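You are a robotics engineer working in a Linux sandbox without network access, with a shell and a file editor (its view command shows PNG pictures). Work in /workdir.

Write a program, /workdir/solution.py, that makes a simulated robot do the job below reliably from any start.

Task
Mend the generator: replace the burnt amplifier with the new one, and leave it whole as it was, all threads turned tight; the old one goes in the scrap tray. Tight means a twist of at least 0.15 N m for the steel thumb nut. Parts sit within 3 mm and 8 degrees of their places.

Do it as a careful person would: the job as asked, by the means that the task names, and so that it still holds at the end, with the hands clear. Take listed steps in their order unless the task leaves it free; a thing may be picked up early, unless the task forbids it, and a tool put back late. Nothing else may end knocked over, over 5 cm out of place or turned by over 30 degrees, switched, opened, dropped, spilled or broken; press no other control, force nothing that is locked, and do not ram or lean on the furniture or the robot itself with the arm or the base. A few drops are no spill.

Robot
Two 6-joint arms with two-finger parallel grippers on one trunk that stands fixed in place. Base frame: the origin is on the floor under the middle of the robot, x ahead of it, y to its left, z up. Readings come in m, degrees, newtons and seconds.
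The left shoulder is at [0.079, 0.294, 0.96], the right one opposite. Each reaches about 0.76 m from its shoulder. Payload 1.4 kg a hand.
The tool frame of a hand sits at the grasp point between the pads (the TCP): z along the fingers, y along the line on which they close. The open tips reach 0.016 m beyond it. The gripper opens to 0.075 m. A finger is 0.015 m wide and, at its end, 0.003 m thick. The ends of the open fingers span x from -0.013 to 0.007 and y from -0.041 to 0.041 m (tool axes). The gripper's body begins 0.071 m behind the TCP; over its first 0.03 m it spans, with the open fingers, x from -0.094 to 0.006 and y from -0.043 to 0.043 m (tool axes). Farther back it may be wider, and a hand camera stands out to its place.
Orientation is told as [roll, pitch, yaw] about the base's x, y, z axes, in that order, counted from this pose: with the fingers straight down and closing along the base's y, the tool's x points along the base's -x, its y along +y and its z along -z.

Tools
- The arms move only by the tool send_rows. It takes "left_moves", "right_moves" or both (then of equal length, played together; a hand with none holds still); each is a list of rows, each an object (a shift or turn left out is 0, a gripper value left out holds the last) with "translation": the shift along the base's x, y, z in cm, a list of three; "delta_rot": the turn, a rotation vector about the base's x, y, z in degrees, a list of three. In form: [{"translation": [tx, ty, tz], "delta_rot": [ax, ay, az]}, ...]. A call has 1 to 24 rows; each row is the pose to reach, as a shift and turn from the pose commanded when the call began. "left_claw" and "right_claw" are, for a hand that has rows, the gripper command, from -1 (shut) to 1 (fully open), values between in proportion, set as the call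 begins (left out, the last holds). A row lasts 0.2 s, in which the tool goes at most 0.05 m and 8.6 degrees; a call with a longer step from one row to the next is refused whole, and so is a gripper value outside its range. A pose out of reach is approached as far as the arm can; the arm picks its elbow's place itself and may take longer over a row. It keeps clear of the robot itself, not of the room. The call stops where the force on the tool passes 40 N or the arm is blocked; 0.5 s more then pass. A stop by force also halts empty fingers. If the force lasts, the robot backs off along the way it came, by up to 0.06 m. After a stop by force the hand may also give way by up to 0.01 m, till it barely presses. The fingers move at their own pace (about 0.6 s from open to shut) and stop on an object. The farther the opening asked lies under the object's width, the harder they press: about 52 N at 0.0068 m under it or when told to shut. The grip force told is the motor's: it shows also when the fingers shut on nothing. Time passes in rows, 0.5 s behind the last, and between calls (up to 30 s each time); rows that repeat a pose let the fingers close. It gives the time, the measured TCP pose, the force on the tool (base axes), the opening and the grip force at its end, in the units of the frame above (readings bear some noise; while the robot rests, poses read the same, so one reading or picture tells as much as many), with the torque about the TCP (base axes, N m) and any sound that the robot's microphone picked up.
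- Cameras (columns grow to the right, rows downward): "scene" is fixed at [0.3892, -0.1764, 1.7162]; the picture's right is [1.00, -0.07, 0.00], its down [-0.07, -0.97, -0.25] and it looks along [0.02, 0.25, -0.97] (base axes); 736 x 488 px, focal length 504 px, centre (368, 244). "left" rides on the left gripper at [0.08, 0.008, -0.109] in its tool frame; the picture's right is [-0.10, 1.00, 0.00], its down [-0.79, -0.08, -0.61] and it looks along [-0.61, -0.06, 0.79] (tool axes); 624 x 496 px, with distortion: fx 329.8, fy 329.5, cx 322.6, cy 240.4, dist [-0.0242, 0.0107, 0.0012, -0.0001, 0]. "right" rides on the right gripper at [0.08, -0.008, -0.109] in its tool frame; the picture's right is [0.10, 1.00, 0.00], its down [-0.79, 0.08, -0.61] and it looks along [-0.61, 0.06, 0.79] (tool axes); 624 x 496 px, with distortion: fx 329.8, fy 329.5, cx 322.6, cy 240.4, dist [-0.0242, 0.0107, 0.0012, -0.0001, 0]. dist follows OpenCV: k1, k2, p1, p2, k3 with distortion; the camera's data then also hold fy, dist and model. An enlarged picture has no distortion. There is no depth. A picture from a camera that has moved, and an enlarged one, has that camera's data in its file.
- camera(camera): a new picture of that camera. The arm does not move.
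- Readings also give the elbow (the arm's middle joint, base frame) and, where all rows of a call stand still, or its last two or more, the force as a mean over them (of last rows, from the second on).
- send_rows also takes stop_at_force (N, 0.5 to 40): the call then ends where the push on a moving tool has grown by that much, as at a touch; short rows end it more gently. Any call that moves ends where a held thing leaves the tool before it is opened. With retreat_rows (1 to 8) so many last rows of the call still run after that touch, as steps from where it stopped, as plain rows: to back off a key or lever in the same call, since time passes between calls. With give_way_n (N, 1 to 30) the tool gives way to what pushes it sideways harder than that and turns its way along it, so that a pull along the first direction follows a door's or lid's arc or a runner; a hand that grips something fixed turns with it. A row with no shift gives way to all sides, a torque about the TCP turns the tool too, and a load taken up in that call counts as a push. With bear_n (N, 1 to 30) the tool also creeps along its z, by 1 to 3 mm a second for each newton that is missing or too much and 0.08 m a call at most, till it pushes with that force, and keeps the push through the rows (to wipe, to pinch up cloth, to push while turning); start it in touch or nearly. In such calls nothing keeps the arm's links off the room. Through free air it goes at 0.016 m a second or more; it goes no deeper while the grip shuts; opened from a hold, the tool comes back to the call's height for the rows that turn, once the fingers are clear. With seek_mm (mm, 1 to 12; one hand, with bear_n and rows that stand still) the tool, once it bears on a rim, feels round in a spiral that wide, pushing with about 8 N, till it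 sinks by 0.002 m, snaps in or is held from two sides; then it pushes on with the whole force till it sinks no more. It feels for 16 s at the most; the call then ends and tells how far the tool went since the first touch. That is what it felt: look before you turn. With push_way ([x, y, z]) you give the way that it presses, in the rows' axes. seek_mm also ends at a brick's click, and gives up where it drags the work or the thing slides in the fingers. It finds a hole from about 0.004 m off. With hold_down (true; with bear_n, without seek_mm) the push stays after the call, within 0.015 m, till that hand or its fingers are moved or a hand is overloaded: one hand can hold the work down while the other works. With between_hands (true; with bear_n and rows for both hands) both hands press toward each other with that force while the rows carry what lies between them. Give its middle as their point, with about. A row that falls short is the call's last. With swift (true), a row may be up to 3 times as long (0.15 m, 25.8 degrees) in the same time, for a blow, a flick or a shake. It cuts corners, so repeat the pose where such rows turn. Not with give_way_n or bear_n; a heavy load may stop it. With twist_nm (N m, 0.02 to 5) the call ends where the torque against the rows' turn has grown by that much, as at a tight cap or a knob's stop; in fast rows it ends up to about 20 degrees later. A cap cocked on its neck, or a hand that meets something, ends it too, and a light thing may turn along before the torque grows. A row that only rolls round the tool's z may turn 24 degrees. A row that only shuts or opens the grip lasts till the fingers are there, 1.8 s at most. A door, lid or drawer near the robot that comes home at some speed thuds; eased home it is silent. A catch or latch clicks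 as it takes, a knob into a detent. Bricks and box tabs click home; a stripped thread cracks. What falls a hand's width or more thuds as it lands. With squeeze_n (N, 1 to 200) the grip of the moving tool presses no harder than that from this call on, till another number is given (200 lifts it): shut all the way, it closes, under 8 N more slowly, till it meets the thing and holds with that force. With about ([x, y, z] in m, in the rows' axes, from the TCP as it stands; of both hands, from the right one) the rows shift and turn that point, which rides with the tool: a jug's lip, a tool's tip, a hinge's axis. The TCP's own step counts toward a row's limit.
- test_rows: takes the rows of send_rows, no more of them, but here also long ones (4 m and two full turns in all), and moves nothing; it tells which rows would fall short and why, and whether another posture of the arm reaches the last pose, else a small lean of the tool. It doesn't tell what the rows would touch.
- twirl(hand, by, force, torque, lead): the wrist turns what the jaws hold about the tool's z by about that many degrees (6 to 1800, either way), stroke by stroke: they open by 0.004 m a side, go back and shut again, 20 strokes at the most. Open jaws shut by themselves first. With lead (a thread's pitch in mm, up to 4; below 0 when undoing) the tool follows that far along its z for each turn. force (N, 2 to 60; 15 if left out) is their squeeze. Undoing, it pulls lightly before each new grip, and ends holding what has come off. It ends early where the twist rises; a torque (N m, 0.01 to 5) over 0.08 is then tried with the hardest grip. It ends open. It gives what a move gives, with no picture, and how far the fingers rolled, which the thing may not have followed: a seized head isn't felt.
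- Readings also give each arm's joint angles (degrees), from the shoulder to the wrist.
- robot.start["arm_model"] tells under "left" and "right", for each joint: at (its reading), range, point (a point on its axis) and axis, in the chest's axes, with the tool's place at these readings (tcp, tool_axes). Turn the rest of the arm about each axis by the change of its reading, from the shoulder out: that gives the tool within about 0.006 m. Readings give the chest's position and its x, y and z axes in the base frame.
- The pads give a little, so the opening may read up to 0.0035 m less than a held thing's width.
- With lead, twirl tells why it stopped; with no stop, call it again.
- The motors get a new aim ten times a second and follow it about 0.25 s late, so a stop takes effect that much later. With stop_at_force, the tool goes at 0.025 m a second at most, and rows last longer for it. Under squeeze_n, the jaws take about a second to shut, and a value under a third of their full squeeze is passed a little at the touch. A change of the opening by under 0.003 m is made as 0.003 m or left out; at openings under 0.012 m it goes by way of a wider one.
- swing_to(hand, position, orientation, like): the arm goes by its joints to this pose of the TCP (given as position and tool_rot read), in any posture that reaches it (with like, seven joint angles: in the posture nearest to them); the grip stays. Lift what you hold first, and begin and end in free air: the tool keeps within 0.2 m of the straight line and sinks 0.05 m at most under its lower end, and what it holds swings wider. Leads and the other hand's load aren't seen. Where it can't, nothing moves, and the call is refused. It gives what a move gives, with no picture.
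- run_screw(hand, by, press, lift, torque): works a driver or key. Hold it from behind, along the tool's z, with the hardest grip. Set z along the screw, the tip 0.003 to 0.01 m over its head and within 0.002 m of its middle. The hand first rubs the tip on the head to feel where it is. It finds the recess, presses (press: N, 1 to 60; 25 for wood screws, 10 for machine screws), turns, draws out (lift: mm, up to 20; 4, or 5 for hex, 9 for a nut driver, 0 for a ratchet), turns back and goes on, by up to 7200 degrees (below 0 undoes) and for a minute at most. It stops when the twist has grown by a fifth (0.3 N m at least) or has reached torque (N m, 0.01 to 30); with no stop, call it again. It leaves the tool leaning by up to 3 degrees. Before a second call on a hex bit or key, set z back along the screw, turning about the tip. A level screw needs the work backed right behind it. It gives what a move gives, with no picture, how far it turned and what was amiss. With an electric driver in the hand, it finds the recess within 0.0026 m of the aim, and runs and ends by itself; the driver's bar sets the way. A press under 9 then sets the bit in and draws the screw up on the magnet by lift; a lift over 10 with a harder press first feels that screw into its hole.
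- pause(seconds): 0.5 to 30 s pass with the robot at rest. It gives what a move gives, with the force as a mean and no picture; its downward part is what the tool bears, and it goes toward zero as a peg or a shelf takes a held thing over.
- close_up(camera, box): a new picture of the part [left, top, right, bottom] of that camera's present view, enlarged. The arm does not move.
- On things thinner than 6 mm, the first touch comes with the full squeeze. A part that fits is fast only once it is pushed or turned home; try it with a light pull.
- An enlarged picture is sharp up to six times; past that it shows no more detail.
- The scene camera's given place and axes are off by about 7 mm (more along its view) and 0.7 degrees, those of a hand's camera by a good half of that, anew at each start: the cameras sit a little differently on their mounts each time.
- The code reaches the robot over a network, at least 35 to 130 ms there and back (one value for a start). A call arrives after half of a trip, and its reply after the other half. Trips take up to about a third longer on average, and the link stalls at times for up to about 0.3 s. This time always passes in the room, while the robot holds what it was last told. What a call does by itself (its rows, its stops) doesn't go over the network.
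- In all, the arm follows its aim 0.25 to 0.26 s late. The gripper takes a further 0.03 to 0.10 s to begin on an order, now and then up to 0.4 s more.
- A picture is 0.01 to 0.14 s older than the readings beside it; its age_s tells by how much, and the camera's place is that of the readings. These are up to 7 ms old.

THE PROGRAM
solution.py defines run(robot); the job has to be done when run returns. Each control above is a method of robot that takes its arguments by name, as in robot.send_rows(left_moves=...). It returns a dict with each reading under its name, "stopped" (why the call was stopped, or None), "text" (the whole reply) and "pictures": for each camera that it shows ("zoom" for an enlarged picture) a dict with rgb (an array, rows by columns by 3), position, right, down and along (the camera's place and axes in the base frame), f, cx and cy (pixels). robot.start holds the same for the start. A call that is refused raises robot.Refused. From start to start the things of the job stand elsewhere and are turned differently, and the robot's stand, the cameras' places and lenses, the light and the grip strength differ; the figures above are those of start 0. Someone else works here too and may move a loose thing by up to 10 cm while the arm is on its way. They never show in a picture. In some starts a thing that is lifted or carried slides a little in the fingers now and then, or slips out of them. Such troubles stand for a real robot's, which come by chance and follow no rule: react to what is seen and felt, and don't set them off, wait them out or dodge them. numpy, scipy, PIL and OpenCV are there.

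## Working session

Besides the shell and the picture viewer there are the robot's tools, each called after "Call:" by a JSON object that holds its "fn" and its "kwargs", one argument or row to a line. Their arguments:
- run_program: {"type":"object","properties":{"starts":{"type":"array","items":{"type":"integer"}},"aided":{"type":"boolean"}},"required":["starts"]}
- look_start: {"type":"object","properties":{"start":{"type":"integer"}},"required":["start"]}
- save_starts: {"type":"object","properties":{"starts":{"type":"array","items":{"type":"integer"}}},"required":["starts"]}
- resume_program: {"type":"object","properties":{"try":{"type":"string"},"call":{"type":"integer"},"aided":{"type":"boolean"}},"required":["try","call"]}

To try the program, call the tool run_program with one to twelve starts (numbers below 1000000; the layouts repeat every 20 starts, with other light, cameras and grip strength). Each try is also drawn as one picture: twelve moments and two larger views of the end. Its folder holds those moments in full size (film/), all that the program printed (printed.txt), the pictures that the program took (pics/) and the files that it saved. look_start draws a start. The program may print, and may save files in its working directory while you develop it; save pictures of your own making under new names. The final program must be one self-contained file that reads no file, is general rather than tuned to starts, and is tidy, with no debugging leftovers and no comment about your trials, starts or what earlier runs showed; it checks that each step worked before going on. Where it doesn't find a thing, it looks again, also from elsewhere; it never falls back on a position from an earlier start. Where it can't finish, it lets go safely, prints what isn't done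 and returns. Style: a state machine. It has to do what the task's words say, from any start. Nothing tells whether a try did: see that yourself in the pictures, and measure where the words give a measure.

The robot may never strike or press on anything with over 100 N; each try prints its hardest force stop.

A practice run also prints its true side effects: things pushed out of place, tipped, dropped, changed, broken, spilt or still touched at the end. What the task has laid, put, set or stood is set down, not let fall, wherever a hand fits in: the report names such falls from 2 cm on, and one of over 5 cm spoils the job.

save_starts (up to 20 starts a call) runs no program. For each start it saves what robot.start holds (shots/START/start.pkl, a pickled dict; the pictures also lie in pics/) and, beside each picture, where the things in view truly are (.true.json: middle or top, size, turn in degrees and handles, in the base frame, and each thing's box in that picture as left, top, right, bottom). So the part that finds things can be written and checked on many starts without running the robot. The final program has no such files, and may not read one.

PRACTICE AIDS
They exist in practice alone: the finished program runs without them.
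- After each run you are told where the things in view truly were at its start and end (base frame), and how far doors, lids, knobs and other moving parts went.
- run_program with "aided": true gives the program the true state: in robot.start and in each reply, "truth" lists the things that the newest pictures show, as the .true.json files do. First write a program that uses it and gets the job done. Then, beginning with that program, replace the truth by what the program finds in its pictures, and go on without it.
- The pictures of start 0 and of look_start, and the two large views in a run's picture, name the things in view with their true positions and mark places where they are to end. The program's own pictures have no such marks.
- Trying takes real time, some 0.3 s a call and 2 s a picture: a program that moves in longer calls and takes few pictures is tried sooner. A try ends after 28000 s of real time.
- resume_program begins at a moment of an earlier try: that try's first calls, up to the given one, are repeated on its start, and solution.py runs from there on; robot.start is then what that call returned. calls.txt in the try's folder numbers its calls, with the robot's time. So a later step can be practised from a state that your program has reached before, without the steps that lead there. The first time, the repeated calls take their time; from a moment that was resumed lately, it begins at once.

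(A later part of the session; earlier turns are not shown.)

```bash
cd /workdir; cat runs/019_start6/log.txt | cut -c1-220; cat dev/y2.py; wc -l src/*.py dev/*.py
```

```text
#157   397s sight l surprise [-3.2  3.3 -0.5 -0.1 -0.1  1.1] 
#161   406s sight l surprise [ 0.7 -0.4 -1.6 -0.1  1.4 -0.6] 
#165   414s offset_of: right nut [ 0.   0.2  1.5 -0.5 -0.  -0. ] m=0.98 s=1.00
#165   414s [ 0.   0.2  1.5 -0.5 -0.  -0. ]
#166   414s    truth [([-110, -100, 7], 38, 0), ([42, 25, 51], 62, 0)] [([-15, -4, 44], 0, 0)]
#167   415s shut_on: hand[57.2 28.6 62.8] y0 l0 F[ 3.8 -1.   1.8] Mz0.02 op23.3 part[-0.1  0.6  0.3] tilt[ 0.2 -0. ] y0.1
#167   415s shut hand[57.2 28.6 62.8] y0 l0 F[ 3.8 -1.   1.8] Mz0.02 op23.3 part[-0.   0.6  5.3] tilt[ 0.2 -0. ] y0.1 M [-1.  4.  2.]
#168   418s pull2 hand[56.6 28.3 65.6] y0 l0 F[ 2.  -1.3 -1.1] Mz0.00 op23.3 part[-0.6  0.3  8.1] tilt[ 0.2 -0.2] y0.1 M [ 2. -1.  0.]
#169   421s pull4 hand[58.  29.3 70.8] y0 l0 F[-2.2  0.6 -0.5] Mz-0.03 op23.3 part[ 0.9  1.4 13.4] tilt[-0.2 -0.4] y0.1 M [-3.  0. -3.]
#170   421s    truth [([-110, -100, 7], 38, 0), ([43, 25, 59], 62, 1)] [([-15, -4, 44], 0, 0)]
#172   424s sight l surprise [ 0.6  0.9  0.8 -0.8 -0.7  0.8] hand[57.7 29.4 82.2] y1 l1 F[-0.4  0.8 -1.4] Mz-0.01 op23.3 part[ 0.7  1.4 24.7] tilt[-0.8  0.2] y1.0
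#173   424s regard: True m=0.71 s=0.73 grip[ 0.6 -0.2 20.3] tilt[0.  0.2] moved[-1.2  0.8 -1.8 -0.2  0.1 -0. ]
#173   424s up hand[57.7 29.4 82.2] y1 l1 F[-0.4  0.8 -1.4] Mz-0.01 op23.3 part[-0.7  1.1 22.8] tilt[-0.8  0.4] y1.0 M [-3.  1. -1.]
#180   432s aligned (1.5, 0, 0) hand[60.8 27.6 75.7] y1 l0 F[ 0.4 -0.4 -0.3] Mz0.01 op23.3 part[ 2.2 -0.5 16.3] tilt[-0.1 -0. ] y0.9 M [-2.  3.  1.]
#181   434s   tap hand[60.7 27.3 72.7] y1 l0 F[ 0.3 -0.6 -0.1] Mz-0.05 op23.3 part[ 2.1 -0.8 13.4] tilt[-0.1 -0.1] y1.0 M [ 1. -3. -5.]
#182   435s   tap hand[60.2 27.  70.2] y1 l0 F[ 0.8 -1.6  0.9] Mz0.03 op23.3 part[ 1.4 -1.2 10.9] tilt[0.4 0.1] y0.9 M [-4.  4.  3.]
#183   436s   tap hand[60.  27.2 69.6] y1 l1 F[-3.4  2.5  4.1] Mz-0.01 op23.3 part[ 1.1 -1.  10.3] tilt[0.6 0.1] y1.0 M [-5. -1. -1.]
#184   436s   seen hand[60.7 27.4 70.5] y1 l1 F[-3.4  2.5  4.1] Mz-0.01 op23.3 part[ 1.9 -0.7 11.2] tilt[0.5 0. ] y1.1 M [-5. -1. -1.]
#185   436s    truth [([-110, -100, 7], 38, 0), ([45, 23, 57], 62, 1)] [([-15, -4, 44], 0, 0)]
#186   439s   push3 hand[60.3 27.9 70.6] y1 l1 F[-4.2  2.3  2.8] Mz-0.05 op23.3 part[ 1.8 -0.2 11.3] tilt[-0.5 -0.1] y1.1 M [ 3. -6. -5.]
#187   439s    truth [([-110, -100, 7], 38, 0), ([45, 23, 57], 62, 0)] [([-15, -4, 44], 0, 0)]
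#188   444s   up hand[57.2 27.5 77.1] y1 l0 F[-5.7  1.6 -0.8] Mz-0.01 op23.3 part[-1.6 -0.7 17.8] tilt[0.4 0.1] y1.1 M [-5.  0. -1.]
#190   446s aligned (0, 0, 0) hand[59.5 28.4 71. ] y1 l0 F[-2.9  1.1 -0.5] Mz0.03 op23.3 part[ 0.8  0.2 11.7] tilt[0.3 0. ] y1.0 M [-1. -2.  3.]
#191   448s   tap hand[60.1 27.5 70.7] y1 l0 F[-4.2  2.6  0.6] Mz-0.01 op23.3 part[ 1.4 -0.6 11.3] tilt[ 0.2 -0.1] y0.9 M [-2.  0. -1.]
#192   449s   tap hand[60.3 27.8 70.2] y1 l0 F[-3.4  1.4  2.5] Mz0.01 op23.3 part[ 1.5 -0.4 10.8] tilt[0.4 0. ] y0.9 M [ 1. -4.  1.]
#193   450s   tap hand[60.2 27.7 69.7] y1 l1 F[-0.8  0.2  5.2] Mz-0.02 op23.3 part[ 1.4 -0.5 10.3] tilt[0.5 0. ] y0.9 M [ 1. -3. -2.]
#194   450s   seen hand[60.  28.6 70.4] y1 l1 F[-0.8  0.2  5.2] Mz-0.02 op23.3 part[ 1.2  0.4 11.1] tilt[0.5 0.2] y1.0 M [ 1. -3. -2.]
#195   450s    truth [([-110, -100, 7], 38, 0), ([44, 25, 57], 62, 1)] [([-15, -4, 44], 0, 0)]
#196   454s   push3 hand[60.  28.9 71.2] y1 l1 F[ 5.7 -4.   5.5] Mz-0.04 op23.3 part[ 1.5  0.8 11.9] tilt[-0.3 -0.3] y1.1 M [ 3. 10. -4.]
#197   454s    truth [([-110, -100, 7], 38, 0), ([44, 25, 57], 62, 1)] [([-15, -4, 44], 0, 0)]
#198   455s cw hand[58.6 27.8 65.7] y-23 l1 F[ 1.5 -1.2  0.8] Mz0.04 op23.3 part[-0.2 -0.1  6.4] tilt[ 0.4 -0.2] y-23.2 M [-10. -16.   4.]
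#199   456s cw hand[58.7 27.3 65.4] y-48 l1 F[ 2.2 -0.4  1.8] Mz0.07 op23.3 part[ 0.2 -0.2  6.1] tilt[-0.1 -0.4] y-48.4 M [ 9. 25.  7.]
#200   458s cw hand[59.  27.4 65.7] y-74 l1 F[ 6.9 -5.4  2.9] Mz0.03 op23.3 part[0.8 0.1 6.4] tilt[-0.6 -0.5] y-73.6 M [19. 67.  3.]
#201   459s cw hand[58.9 27.7 65.7] y-98 l1 F[ 4.9 -2.3  2.6] Mz0.07 op23.3 part[1.2 0.6 6.4] tilt[-0.8 -0.7] y-98.1 M [-4. 21.  7.]
#202   459s    truth [([-110, -100, 7], 38, 0), ([42, 25, 51], -38, 0)] [([-15, -4, 44], 0, 0)]
#203   464s pull5 hand[59.  28.6 67. ] y-99 l2 F[ 0.5 -0.3 -6.4] Mz-0.03 op23.3 part[1.4 1.6 7.7] tilt[-1.1 -0.9] y-99.1 M [ 3. -2. -3.]
#204   464s    truth [([-110, -100, 7], 38, 0), ([42, 25, 51], -39, 0)] [([-15, -4, 45], 0, 0)]
RESUME='018_start6/ck_152.pkl'
def run(robot):
  try:
    job=begin(robot); B=job.bench; H=job.hands; L=B.arms[0]; nut=B.nuts[1]
    H.let_go(L); L.go(raised(L.pose,25))
    def W(tag): log(tag,where(L),'M',L.torque*100)
    def T(): L.picture(); log('   truth',tru('steel thumb nut'),tru('generator cover'))
    H.approach(L,nut,hand_down((0,0,24),0)); log(B.offset_of(L,nut)); T()
    H.shut_on(L,nut,hand_down(NUT.hold)); nut.grip=nut.grip@frame((0,0,5)); W('shut'); K=L.pose
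    for f in (2,4,6,9):
        L.ease(K,3,-f); W(f'pull{f}')
        if L.pose[2,3]>K[2,3]+4: break
    else:
        L.ease(K,3,0); P=K
        for k in range(8):
            P=L.rolling(P,4,4)[-1]; L.send([L.aim(P)]*2); W('ccw')
        T()
        for f in (3,6,9):
            L.ease(P,3,-f); W(f'pull{f}')
            if L.pose[2,3]>K[2,3]+4: break
    T()
    L.settle(raised(K,20)); B.sight(L); B.regard(L); W('up')
    keep_pic('stud',L.picture(carry(B.seat_of(nut),box_corners((40,40,35)))))
    at=lambda h,o=(0,0,0):raised(B.generator.pose@frame(o)@frame(nut.seat)@level((0,0,0),yaw_of(invert(B.generator.pose)@L.pose@nut.grip)),h)@invert(nut.grip)
    nut.fitted=False
    for off in ((1.5,0,0),(0,0,0)):
        S=L.shoulder_stroke()
        for _ in range(3):
            st=frame(3*S[:3]/S[2])@at(12,off); L.ease(st); B.sight(L)
            if length((st-L.pose)[:2,3])<.5: break
        W(f'aligned {off}'); c=L.command
        for a in ((.5,1,1),(1.5,2,2),(2.5,3,3)):
            L.send(moved(c,np.outer(a,S))); W('  tap')
        B.sight(L); W('  seen'); T()
        L.ease(at(5),2,3); W('  push3'); T()
        if off[0]: L.ease(at(20),3,-1); W('  up')
    P=L.pose
    for k in range(4):
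        Q=L.rolling(P,-25,12); P=Q[-1]; L.send(list(L.aim(Q,3))); W('cw')
    T(); L.ease(P,3,-5); W('pull5'); T()
  except Exception: log(traceback.format_exc())
   113 src/a_geometry.py
   152 src/b_shapes.py
   145 src/c_vision.py
   230 src/d_arm.py
   257 src/e_bench.py
   160 src/f_plan.py
   221 src/g_hands.py
   136 src/h_job.py
    39 dev/base.py
    40 dev/c1.py
    40 dev/c2.py
    39 dev/c3.py
    46 dev/c4.py
    16 dev/c5.py
    17 dev/e1.py
    23 dev/e10.py
    17 dev/e2.py
    17 dev/e3.py
    12 dev/e4.py
    22 dev/e5.py
    30 dev/e6.py
    23 dev/e7.py
    41 dev/e8.py
    37 dev/e9.py
    38 dev/env.py
    22 dev/f1.py
    15 dev/f2.py
    42 dev/f3.py
    20 dev/g1.py
    18 dev/g2.py
    18 dev/g3.py
    17 dev/g4.py
   129 dev/hook.py
    14 dev/lay.py
   240 dev/lib0.py
    11 dev/mont.py
     7 dev/sv.py
    12 dev/t1.py
    18 dev/t2.py
    15 dev/t3.py
    29 dev/t4.py
     9 dev/t5.py
    25 dev/t_plan.py
     8 dev/v1.py
    77 dev/vis.py
    30 dev/x1.py
    64 dev/x2.py
    39 dev/x3.py
    82 dev/x5.py
     3 dev/y1.py
    41 dev/y2.py
  2916 total
```

```bash
cd /workdir; cat src/a_geometry.py src/b_shapes.py src/d_arm.py
```

```text
"""Mends the tone generator: opens it, swaps the burnt amplifier for the new one and closes it.

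Lengths are in mm, angles in degrees, poses are 4 x 4 matrices. The world frame has the axes of
the robot's base and z = 0 on the work mat. The origin of a thing is the middle of its underside.
"""
from collections import Counter
from dataclasses import dataclass, replace
from enum import Enum
from functools import partial
from itertools import combinations, product
from typing import Callable

import cv2
import numpy as np
from scipy.spatial.transform import Rotation

MAT_LEVEL = 746.0           # nominal height of the bench; the hand cameras measure the true one
TRAVEL_HEIGHT = 105.0       # of the grasp point: hand and load pass over everything on the mat
TIP = 16.0                  # the fingertips reach this far beyond the grasp point
UP = np.array([0.0, 0.0, 1.0])
FINGERS_DOWN = np.diag([-1.0, 1.0, -1.0])


class Trouble(Exception):
    """A step did not work out and may be tried again."""


# ---------------------------------------------------------------------------------- geometry

def turn(vector):
    """Rotation matrices of rotation vectors."""
    vector = np.asarray(vector, float)
    axes = Rotation.from_rotvec(vector.reshape(-1, 3), degrees=True).as_matrix()
    return axes.reshape(vector.shape[:-1] + (3, 3))


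def turn_of(axes):
    """Rotation vectors of rotation matrices."""
    vector = Rotation.from_matrix(axes.reshape(-1, 3, 3)).as_rotvec(degrees=True)
    return vector.reshape(axes.shape[:-1])


def frame(place=(0, 0, 0), axes=np.eye(3)):
    place, axes = np.asarray(place, float), np.asarray(axes, float)
    pose = np.zeros(np.broadcast_shapes(place.shape[:-1], axes.shape[:-2]) + (4, 4))
    pose[..., :3, :3], pose[..., :3, 3], pose[..., 3, 3] = axes, place, 1
    return pose


def square_axes(columns):
    u, _, v = np.linalg.svd(np.column_stack(columns))
    return u @ v


def level(place, yaw=0.0):
    return frame(place, turn(np.multiply.outer(yaw, UP)))


def hand_down(place, yaw=0.0):
    return level(place, yaw) @ frame(axes=FINGERS_DOWN)


def raised(pose, by):
    return frame(np.multiply.outer(by, UP)) @ pose


def aloft(pose):
    return raised(pose, np.maximum(TRAVEL_HEIGHT - pose[..., 2, 3], 0))


def yaw_of(pose):
    """Turn about the vertical, for a level thing as for a hand that points down."""
    return np.degrees(np.arctan2(-pose[..., 0, 1], pose[..., 1, 1]))


def lean_of(pose):
    """How far the z axis is from the vertical."""
    return np.degrees(np.arccos(np.clip(abs(pose[..., 2, 2]), 0, 1)))


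def on_mat(pose):
    return level(pose[:3, 3] * (1, 1, 0), yaw_of(pose))


def nudge(change):
    """The pose made of three shifts and a rotation vector."""
    return frame(change[..., :3], turn(change[..., 3:]))


def gap(to, start):
    """Shift and rotation vector, in world axes, from one pose to another."""
    axes = to[..., :3, :3] @ np.swapaxes(start[..., :3, :3], -1, -2)
    return np.concatenate([to[..., :3, 3] - start[..., :3, 3], turn_of(axes)], -1)


def moved(pose, change):
    return frame(pose[..., :3, 3] + change[..., :3], turn(change[..., 3:]) @ pose[..., :3, :3])


def carry(pose, points):
    """Points given in the frame of a pose, in the frame that the pose is given in."""
    return np.asarray(points, float) @ np.swapaxes(pose[..., :3, :3], -1, -2) + pose[..., None, :3, 3]


def box_corners(size):
    return np.array([[x / 2, y / 2, z] for z in (0, 1)
                     for x, y in ((-1, -1), (1, -1), (1, 1), (-1, 1))]) * size


invert = np.linalg.inv
length = np.linalg.norm


# ------------------------------------------------------------------------------------ shapes
# An edge is a row of point, outward normal, tangent and the mix of red, green and blue that
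# falls when the edge is crossed outwards (zeros: any change of colour).

TEAL, YELLOW, RED, ORANGE = (-1, .6, .4), (.5, .5, -1), (1, -1, 0), (1, 0, -1)
LIGHT, DARK, ANY = (1 / 3,) * 3, (-1 / 3,) * 3, (0, 0, 0)

KNOB_SEATS = [(-30, -28, 40), (30, -28, 40)]
NUT_SEATS = [(-58, 28, 39), (58, 28, 39)]
COVER_SEAT = (0, 0, 36)
AMPLIFIER_SEAT = (0, 16, 12.8)
BOSS = (0, 13)              # the speaker on the cover, by which the cover is held


def edge_rows(points, normals, tangents, colour):
    return np.hstack(np.broadcast_arrays(points, normals, tangents, np.array(colour, float)))


def line(start, end, normal, colour, count):
    run = np.subtract(end, start, dtype=float)
    points = start + np.outer((np.arange(count) + .5) / count, run)
    return edge_rows(points, np.array(normal, float), run / length(run), colour)


def ring(centre, radius, colour, count):
    angle = np.arange(count) * 2 * np.pi / count
    normals = np.column_stack([np.cos(angle), np.sin(angle), 0 * angle])
    return edge_rows(centre + radius * normals, normals, np.cross(UP, normals), colour)


def rectangle(sides, top, colour, spacing, corner=0.0, eye=None, foot=None):
    """Four edges. With an eye, the outline of a box: the walls that face it end at the foot."""
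    rows = []
    for normal in np.array([[1, 0, 0], [0, 1, 0], [-1, 0, 0], [0, -1, 0]]):
        out = abs(normal[:2]) @ sides / 2
        half = sum(sides) / 2 - out - corner
        middle = normal * out + UP * (foot if eye is not None and eye @ normal > out else top)
        along = np.cross(UP, normal) * half
        rows.append(line(middle - along, middle + along, normal, colour, int(2 * half / spacing) + 1))
    return np.vstack(rows)


def shifted(rows, place):
    return np.hstack([rows[:, :3] + place, rows[:, 3:]])


def knob_outline(eye):
    return ring((0, 0, 16.3), 8.1, YELLOW, 24)


def nut_outline(eye):
    return np.vstack([ring((0, 0, 14), 12.25, ANY, 50), ring((0, 0, 14), 2.8, DARK, 12)])


def cover_outline(eye):
    return rectangle((150, 104), 3, TEAL, 4, corner=4, eye=eye, foot=1.2)


def case_outline(eye):
    return np.vstack([rectangle((150, 104), 36, LIGHT, 5, corner=6),
                      rectangle((144, 98), 36, DARK, 5, corner=3)])


def amplifier_outline(eye, board=RED):
    rows = [line((x + .76 * s, -11, 21), (x + .76 * s, 11, 21), (s, 0, 0), LIGHT, 4)
            for x in np.linspace(-11.23, 11.23, 7) for s in (-1, 1)]
    low = np.vstack([rectangle((40, 26), 9.2, board, 2, corner=2)]
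                    + [ring((x, 0, 17.2), 3.18, ANY, 16) for x in (-16, 16)])
    sight = (eye - low[:, :3]) / (eye[2] - low[:, 2:3])
    behind_sink = [abs(low[:, :2] + sight[:, :2] * share * (21 - low[:, 2:3])).max(1) < 12.5
                   for share in (.3, .6, 1)]
    return np.vstack(rows + [low[~np.any(behind_sink, 0)]])


def tray_outline(eye):
    return rectangle((96, 86), 24, ORANGE, 4, corner=8, eye=eye, foot=0)


def finger_outline(opening):
    rows = []
    for s in (-1, 1):
        tip, heel, blade, outer_tip, knuckle, root = np.array([
            [5.57, 0, 16], [-5.45, 0, 16], [-24.38, 0, -7.4], [6.23, 2.54, 16], [7.2, 6.86, -12.5],
            [7.2, 24.04, -53.4]]) * (1, s, 1) + (0, s * opening / 2, 0)
        for a, b, normal, count, margin in (
                (tip, heel, (0, -s, 0), 10, .1), (heel, blade, (0, -s, 0), 16, .06),
                (outer_tip, knuckle, (0, s, 0), 20, .08), (knuckle, root, (0, s, 0), 16, .13),
                (tip, outer_tip, UP, 4, .25)):
            rows.append(line(a + margin * (b - a), b - margin * (b - a), normal, DARK, count))
    return np.vstack(rows)


def hand_solids(opening):
    """Corners of convex pieces that hold the two fingers and the gripper's body (tool frame)."""
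    blade = np.array([[6, 0, 16], [6, 3, 16], [-6, 0, 16], [-6, 3, 16], [7, 7, -12], [7, 0, -12],
                      [-25, 0, -7], [-25, 6, -7]])
    root = np.array([[7, 7, -12], [7, 0, -12], [-25, 0, -7], [-25, 6, -7], [7, 25, -53], [7, 0, -70],
                     [7, 25, -70], [-50, 0, -43], [-50, 20, -43]])
    body = np.array([[x, y, z] for x in (-94, 8) for y in (-58, 58) for z in (-60, -95)])
    return [(piece + (0, opening / 2, 0)) * (1, s, 1) for piece in (blade, root) for s in (-1, 1)] + [body]


def hand_points(opening):
    """Points all over the fingers, the gripper's body and the camera (tool frame)."""
    camera = box_corners((44, 60, 44)) + (80, 0, -131)
    return np.array([a + share * (b - a) for solid in (*hand_solids(opening), camera)
                     for a, b in combinations(solid, 2) for share in (0, 1 / 3, 2 / 3, 1)])


@dataclass
class Kind:
    """How one kind of thing looks, is held and goes into its seat."""
    size: tuple
    period: float           # the turn after which it looks the same; 0 if it is round
    outline: Callable       # eye -> edges, for the exact pose
    patches: np.ndarray     # edges whose two sides are compared in the coarse search
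    span: float             # the distance of these two sides from the edge
    reach: float = 3.0      # how far from a guess its edges are looked for
    rough: float = 0.25     # how far its true edges may lie from the outline
    hold: tuple = (0, 0, 0)     # where the grasp point goes
    width: float = 0.0          # between the fingers
    entry: float = 0.0          # the height over its seat at which it meets its studs or sockets
    push: float = 0.0           # N that take it home, and out again

    @property
    def opening(self):
        return self.width + 18


AMPLIFIER_ENDS = np.vstack(
    [line((20 * s, -10, 9), (20 * s, 10, 9), (s, 0, 0), RED, 4) for s in (-1, 1)]
    + [line((14 * s, 13 * t, 9), (19 * s, 13 * t, 9), (0, t, 0), RED, 2) for s in (-1, 1) for t in (-1, 1)]
    + [line((12.5 * s, 6 * t, 9), (12.5 * s, 12 * t, 9), (-s, 0, 0), RED, 1) for s in (-1, 1) for t in (-1, 1)])
COVER_PATCHES = np.vstack([rectangle((150, 104), 3, TEAL, 14, corner=8), ring((*BOSS, 17), 21, np.negative(TEAL), 16)])
CASE_PATCHES = np.vstack([rectangle(sides, 36, DARK, 12) for sides in ((144, 98), (139, 93))])

KNOB = Kind((22, 22, 16.3), 0, knob_outline, ring((0, 0, 16.3), 8.1, YELLOW, 12), 3,
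            hold=(0, 0, 19), width=20.5, entry=11, push=14)
NUT = Kind((25, 25, 14), 0, nut_outline, ring((0, 0, 14), 12.3, ANY, 16), 2, rough=0.5,
           hold=(0, 0, 19), width=23.8, entry=12, push=3)
COVER = Kind((150, 104, 17), 360, cover_outline, COVER_PATCHES, 7, reach=6,
             hold=(*BOSS, 22), width=46.8, entry=15, push=3)
NEW_AMPLIFIER = Kind((40, 26, 21), 180, amplifier_outline, AMPLIFIER_ENDS, 3, reach=1.5,
                     hold=(0, 0, 26.5), width=23.5, entry=6.4, push=17)
BURNT_AMPLIFIER = replace(NEW_AMPLIFIER, outline=partial(amplifier_outline, board=DARK),
                          patches=rectangle((42, 28), 10, DARK, 6), span=5)
OPEN_CASE = Kind((150, 104, 57), 180, case_outline, CASE_PATCHES, 4, reach=8, hold=(*BOSS, 58), width=46.8)
TRAY = Kind((96, 86, 24), 180, tray_outline, rectangle((96, 86), 12, ORANGE, 12, corner=8), 10, reach=8, rough=1)
TRAY_FLOOR = 4.0
THREAD_PITCH = 0.8


# --------------------------------------------------------------------------------------- arm

class Arm:
    """One soft arm, with a model of where its hand truly is that its camera keeps up to date."""

    JOINTS = [0, 1, 3, 4, 5, 6]
    FRICTION = np.array([.3, .9, -.75, .55, .45, .5])       # the lag at which each joint sticks
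    STIFFNESS = np.radians([80, 80, 80, 10, 10, 10])        # N m for a degree
    # Offsets of the joints, of the arm's foot and of the tool: first doubt, and drift per look.
    DOUBT = np.array([1, 1, 1, 3, 2, 2, 25, 25, 12, .6, .6, 3, 2, 1, 3, .3, .3, .3])
    DRIFT = np.array([.03] * 6 + [.3, .3, .1, .01, .01, .03] + [0] * 6)

    def __init__(self, robot, side):
        self.robot, self.side = robot, side
        start, model = robot.start, robot.start["arm_model"][side]
        chest = frame(1000 * np.array(start["chest position"]) - MAT_LEVEL * UP, square_axes(start["chest axes"]))
        self.pivots = carry(chest, 1000 * np.array(model["point"])[self.JOINTS])
        axes = np.array(model["axis"])[self.JOINTS] @ chest[:3, :3].T
        self.axes = axes / length(axes, axis=1, keepdims=True)
        self.zero = np.array(model["at"])[self.JOINTS]
        self.tool = chest @ frame(1000 * np.array(model["tcp"]), square_axes(model["tool_axes"]))
        self.limits = np.array(model["range"])[self.JOINTS].T
        self.foot = self.pivots[0, :2]
        self.take_reading(start)
        self.command = self.read                    # as the robot counts it
        self.sag = np.zeros(6)                      # of the reading from the command
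        self.nominal_mount = invert(self.read) @ Picture(start["pictures"][side]).pose
        self.mount_error = None
        self.offsets = np.zeros(18)
        self.covariance = np.diag(self.DOUBT ** 2)
        self.remainder = np.eye(4)                  # what the offsets left of the last look
        self.looks = 0
        self.held = None
        self.whole_view = None

    def take_reading(self, reply):
        value = lambda name: np.array(reply[f"{self.side}_{name}"], float)
        axes = Rotation.from_euler("xyz", value("tool_rot"), degrees=True).as_matrix() @ FINGERS_DOWN
        self.read = frame(1000 * value("position") - MAT_LEVEL * UP, axes)
        self.joints = value("joint angles")[self.JOINTS]
        self.opening = 1000 * float(value("opening"))
        self.force, self.torque = value("contact_force"), value("moment")

    # ---- kinematics, for any number of postures at once

    def chain(self, joints):
        """The tool's pose, and its change (shift, turn) for a degree of each joint."""
        link, pivots, axes = np.eye(4), [], []
        for k, (pivot, axis) in enumerate(zip(self.pivots, self.axes)):
            spin = turn((joints[..., k, None] - self.zero[k]) * axis)
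            link = link @ frame(pivot - spin @ pivot, spin)
            pivots.append(link[..., :3, :3] @ pivot + link[..., :3, 3])
            axes.append(link[..., :3, :3] @ axis)
        tool, pivots, axes = link @ self.tool, np.stack(pivots, -2), np.stack(axes, -2)
        return tool, np.concatenate([np.radians(np.cross(axes, tool[..., None, :3, 3] - pivots)), axes], -1)

    def posture(self, poses):
        """Joint angles for poses, and how far each is from the end of the arm's range."""
        bearing = self.bearing(poses[..., :3, 3])
        roll = (yaw_of(poses) - bearing + 180) % 360 - 180
        joints = np.stack(np.broadcast_arrays(bearing * self.axes[0, 2], 45.0, 85.0, 45.0, 90.0,
                                              roll * np.sign(self.axes[5, 2])), -1)
        weight = np.array([1, 1, 1, 3, 3, 3])
        for _ in range(14):
            tool, slopes = self.chain(joints)
            slopes, miss = slopes * weight, gap(poses, tool) * weight
            step = np.linalg.solve(slopes @ np.swapaxes(slopes, -1, -2) + 0.01 * np.eye(6),
                                   slopes @ miss[..., None])[..., 0]
            joints = joints + step * 25 / np.maximum(abs(step).max(-1, keepdims=True), 25)
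            joints[..., 2] = np.maximum(joints[..., 2], 10)
        room = np.minimum(joints - self.limits[0], self.limits[1] - joints) - (0, 0, 22, 0, 0, 0)
        return joints, np.where(length(miss, axis=-1) < 1, room.min(-1), -90)

    def truly(self, read, joints, offsets):
        slopes = self.chain(joints + offsets[..., :6] / 2)[1]
        bent = moved(read, (offsets[..., None, :6] @ slopes)[..., 0, :])
        return nudge(offsets[..., 6:12]) @ bent @ nudge(offsets[..., 12:])

    @property
    def pose(self):
        """Where the hand truly is."""
        return self.remainder @ self.truly(self.read, self.joints, self.offsets)

    def reading_at(self, poses, rounds=3):
        """What the arm reads when the hand truly is at the poses."""
        read = poses
        for _ in range(rounds):
            joints = self.posture(read)[0]
            read = read @ invert(self.remainder @ self.truly(read, joints, self.offsets)) @ poses
        return read

    def bearing(self, places):
        out = places[..., :2] - self.foot
        return np.degrees(np.arctan2(out[..., 1], out[..., 0]))

    def learn(self, seen):
        """Takes in a pose of the hand that its camera measured (an iterated Kalman step)."""
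        covariance, before = self.covariance + np.diag(self.DRIFT ** 2), self.offsets
        noise = np.diag(np.square([.8, .8, .8, .25, .25, .25]))
        trials = np.vstack([np.zeros(18), 1e-3 * np.eye(18)])
        for _ in range(3):
            misses = gap(self.truly(self.read, self.joints, self.offsets + trials), seen)
            slopes = (misses[1:] - misses[0]).T / 1e-3
            gain = covariance @ slopes.T @ invert(slopes @ covariance @ slopes.T + noise)
            self.offsets = before + gain @ (slopes @ (self.offsets - before) - misses[0])
        self.covariance = covariance - gain @ slopes @ covariance
        self.remainder = seen @ invert(self.truly(self.read, self.joints, self.offsets))
        self.looks += 1

    # ---- camera

    def picture(self, around=None):
        """A picture from the hand's camera; with points of the world, an enlarged one of these."""
        if around is None:
            picture = Picture(self.robot.camera(camera=self.side)["pictures"][self.side])
            self.read = picture.pose @ invert(self.nominal_mount)
            self.whole_view = picture
        else:
            self.whole_view.pose = self.pose @ self.mount_error @ self.nominal_mount
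            box = self.whole_view.box_round(around, 12)
            picture = Picture(self.robot.close_up(camera=self.side, box=box)["pictures"]["zoom"])
        picture.pose = invert(self.read) @ picture.pose
        if self.mount_error is None:
            fingers = fit(picture, lambda eye: finger_outline(self.opening), np.eye(4), 9, [10] * 3 + [.25] * 3)
            if not fingers.good:
                raise Trouble(f"the {self.side} camera does not show the fingers clearly")
            self.mount_error = invert(fingers.pose)
        picture.pose = self.pose @ self.mount_error @ picture.pose
        for solid in hand_solids(self.opening):
            picture.hide(carry(self.pose, solid))
        return picture

    # ---- motion

    def send(self, commands, opening=None, **options):
        """Plays commands. Tells whether a stop on twist ended them; any other stop is trouble."""
        for first in range(0, len(commands), 24):
            part = np.array(commands[first:first + 24])
            rows = [{"translation": list(row[:3] / 10), "delta_rot": list(row[3:])}
                    for row in gap(part, self.command)]
            call = {f"{self.side}_moves": rows, **options}
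            if opening is not None and first == 0:
                call[f"{self.side}_claw"] = float(np.clip(opening / 37.5 - 1, -1, 1))
            reply = self.robot.send_rows(**call)
            self.take_reading(reply)
            self.command = self.read if reply["stopped"] else part[-1]
            if reply["stopped"] and "twist_nm" in options and self.holding:
                return True
            if reply["stopped"]:
                raise Trouble(f"the {self.side} arm stopped: {reply['stopped']}")
        return False

    def aim(self, poses, force=0.0):
        """Commands under which the hand rests at the poses, bearing down with that force."""
        read = self.reading_at(poses)
        slopes = self.chain(self.posture(read)[0])[1]
        lag = -np.asarray(force)[..., None] * np.degrees(slopes[..., 2]) / 1000 / self.STIFFNESS
        return moved(read, self.sag + (lag[..., None, :] @ slopes)[..., 0, :])

    def straight(self, start, end, step, angle=8.0):
        change = gap(end, start)
        count = int(max(length(change[:3]) / step, length(change[3:]) / angle)) + 1
        return list(moved(start, np.outer(np.arange(1, count + 1) / count, change)))

    def shaken(self, commands, amounts):
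        """Commands with a to and fro in each joint that frees it from its friction."""
        swing = self.FRICTION @ self.chain(self.posture(commands[-1])[0])[1]
        return list(moved(np.array(commands), np.outer(amounts, swing)))

    def ending(self, command, calm):
        amounts = (0, 2, -1.8, 1.6, -1.4, 1.2, -1, .7, 0) if calm else (0,)
        return self.shaken([command] * len(amounts), amounts)

    def go(self, pose, step=25.0, force=0.0):
        """Straight to a pose."""
        rows = self.straight(self.command, self.aim(pose, force), step)
        self.send(rows + rows[-1:])

    def travel(self, pose, calm=False, opening=None):
        """Up to a safe height, across by the joints, and straight down to a pose."""
        rows, goal = [self.command], self.aim(pose)
        if self.pose[2, 3] < TRAVEL_HEIGHT - 5:
            rows += self.straight(self.command, self.aim(aloft(self.pose)), 25)
        ends = np.array([rows[-1], self.aim(aloft(pose))])
        path = self.chain(np.linspace(*self.posture(ends)[0], 201))[0]
        path = moved(path, np.linspace(*gap(ends, path[[0, -1]]), 201))
        path[:, 2, 3] = np.maximum(path[:, 2, 3], ends[:, 2, 3].min())
        steps = gap(path[1:], path[:-1])
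        effort = np.cumsum(np.maximum(length(steps[:, :3], axis=1) / 36, length(steps[:, 3:], axis=1) / 7.4))
        rows += list(path[1:][np.searchsorted(effort, np.linspace(0, effort[-1], int(effort[-1]) + 2)[1:])])
        rows += [rows[-1]] + self.straight(rows[-1], goal, 25)
        self.send(rows[1:] + self.ending(goal, calm), opening)

    def ease(self, pose, step=3.0, force=None):
        """Slowly and exactly to a pose close by; gives the miss.

        With a force the hand is meant to bear on something there. In free air the miss corrects
        later aims.
        """
        rows = self.straight(self.command, self.aim(pose, force or 0), step, 3)
        fading = [-1.6, 1.45, -1.3, 1.15, -1, .85, -.6, 0]
        amounts = [1.6 * (-1) ** k for k in range(len(rows))][::-1] + fading
        self.send(self.shaken(rows + rows[-1:] * len(fading), amounts))
        if force is None:
            self.sag += np.clip(gap(self.reading_at(pose), self.read), -8, 8) * (.5, .5, .4, .4, .4, .4)
        return pose[:3, 3] - self.pose[:3, 3]

    def settle(self, pose, within=1.2):
        for _ in range(3):
            if length(self.ease(pose) * (1, 1, .6)) < within:
                break

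    def shoulder_stroke(self):
        """Shift and turn of the hand for each degree by which the shoulder alone lowers it."""
        slope = self.chain(self.joints)[1][1]
        return -np.sign(slope[2]) * slope

    def grip(self, opening, squeeze=200):
        self.send([self.command], opening, squeeze_n=squeeze)

    @property
    def holding(self):
        return self.held is not None and abs(self.opening - self.held.kind.width) < 3

    def rolling(self, pose, by, step, rise=0.0):
        """Poses that turn the hand about the vertical through its grasp point."""
        shares = np.linspace(0, 1, int(np.ceil(abs(by) / step)) + 1)[1:]
        return moved(pose, np.outer(shares, (0, 0, rise, 0, 0, by)))
```

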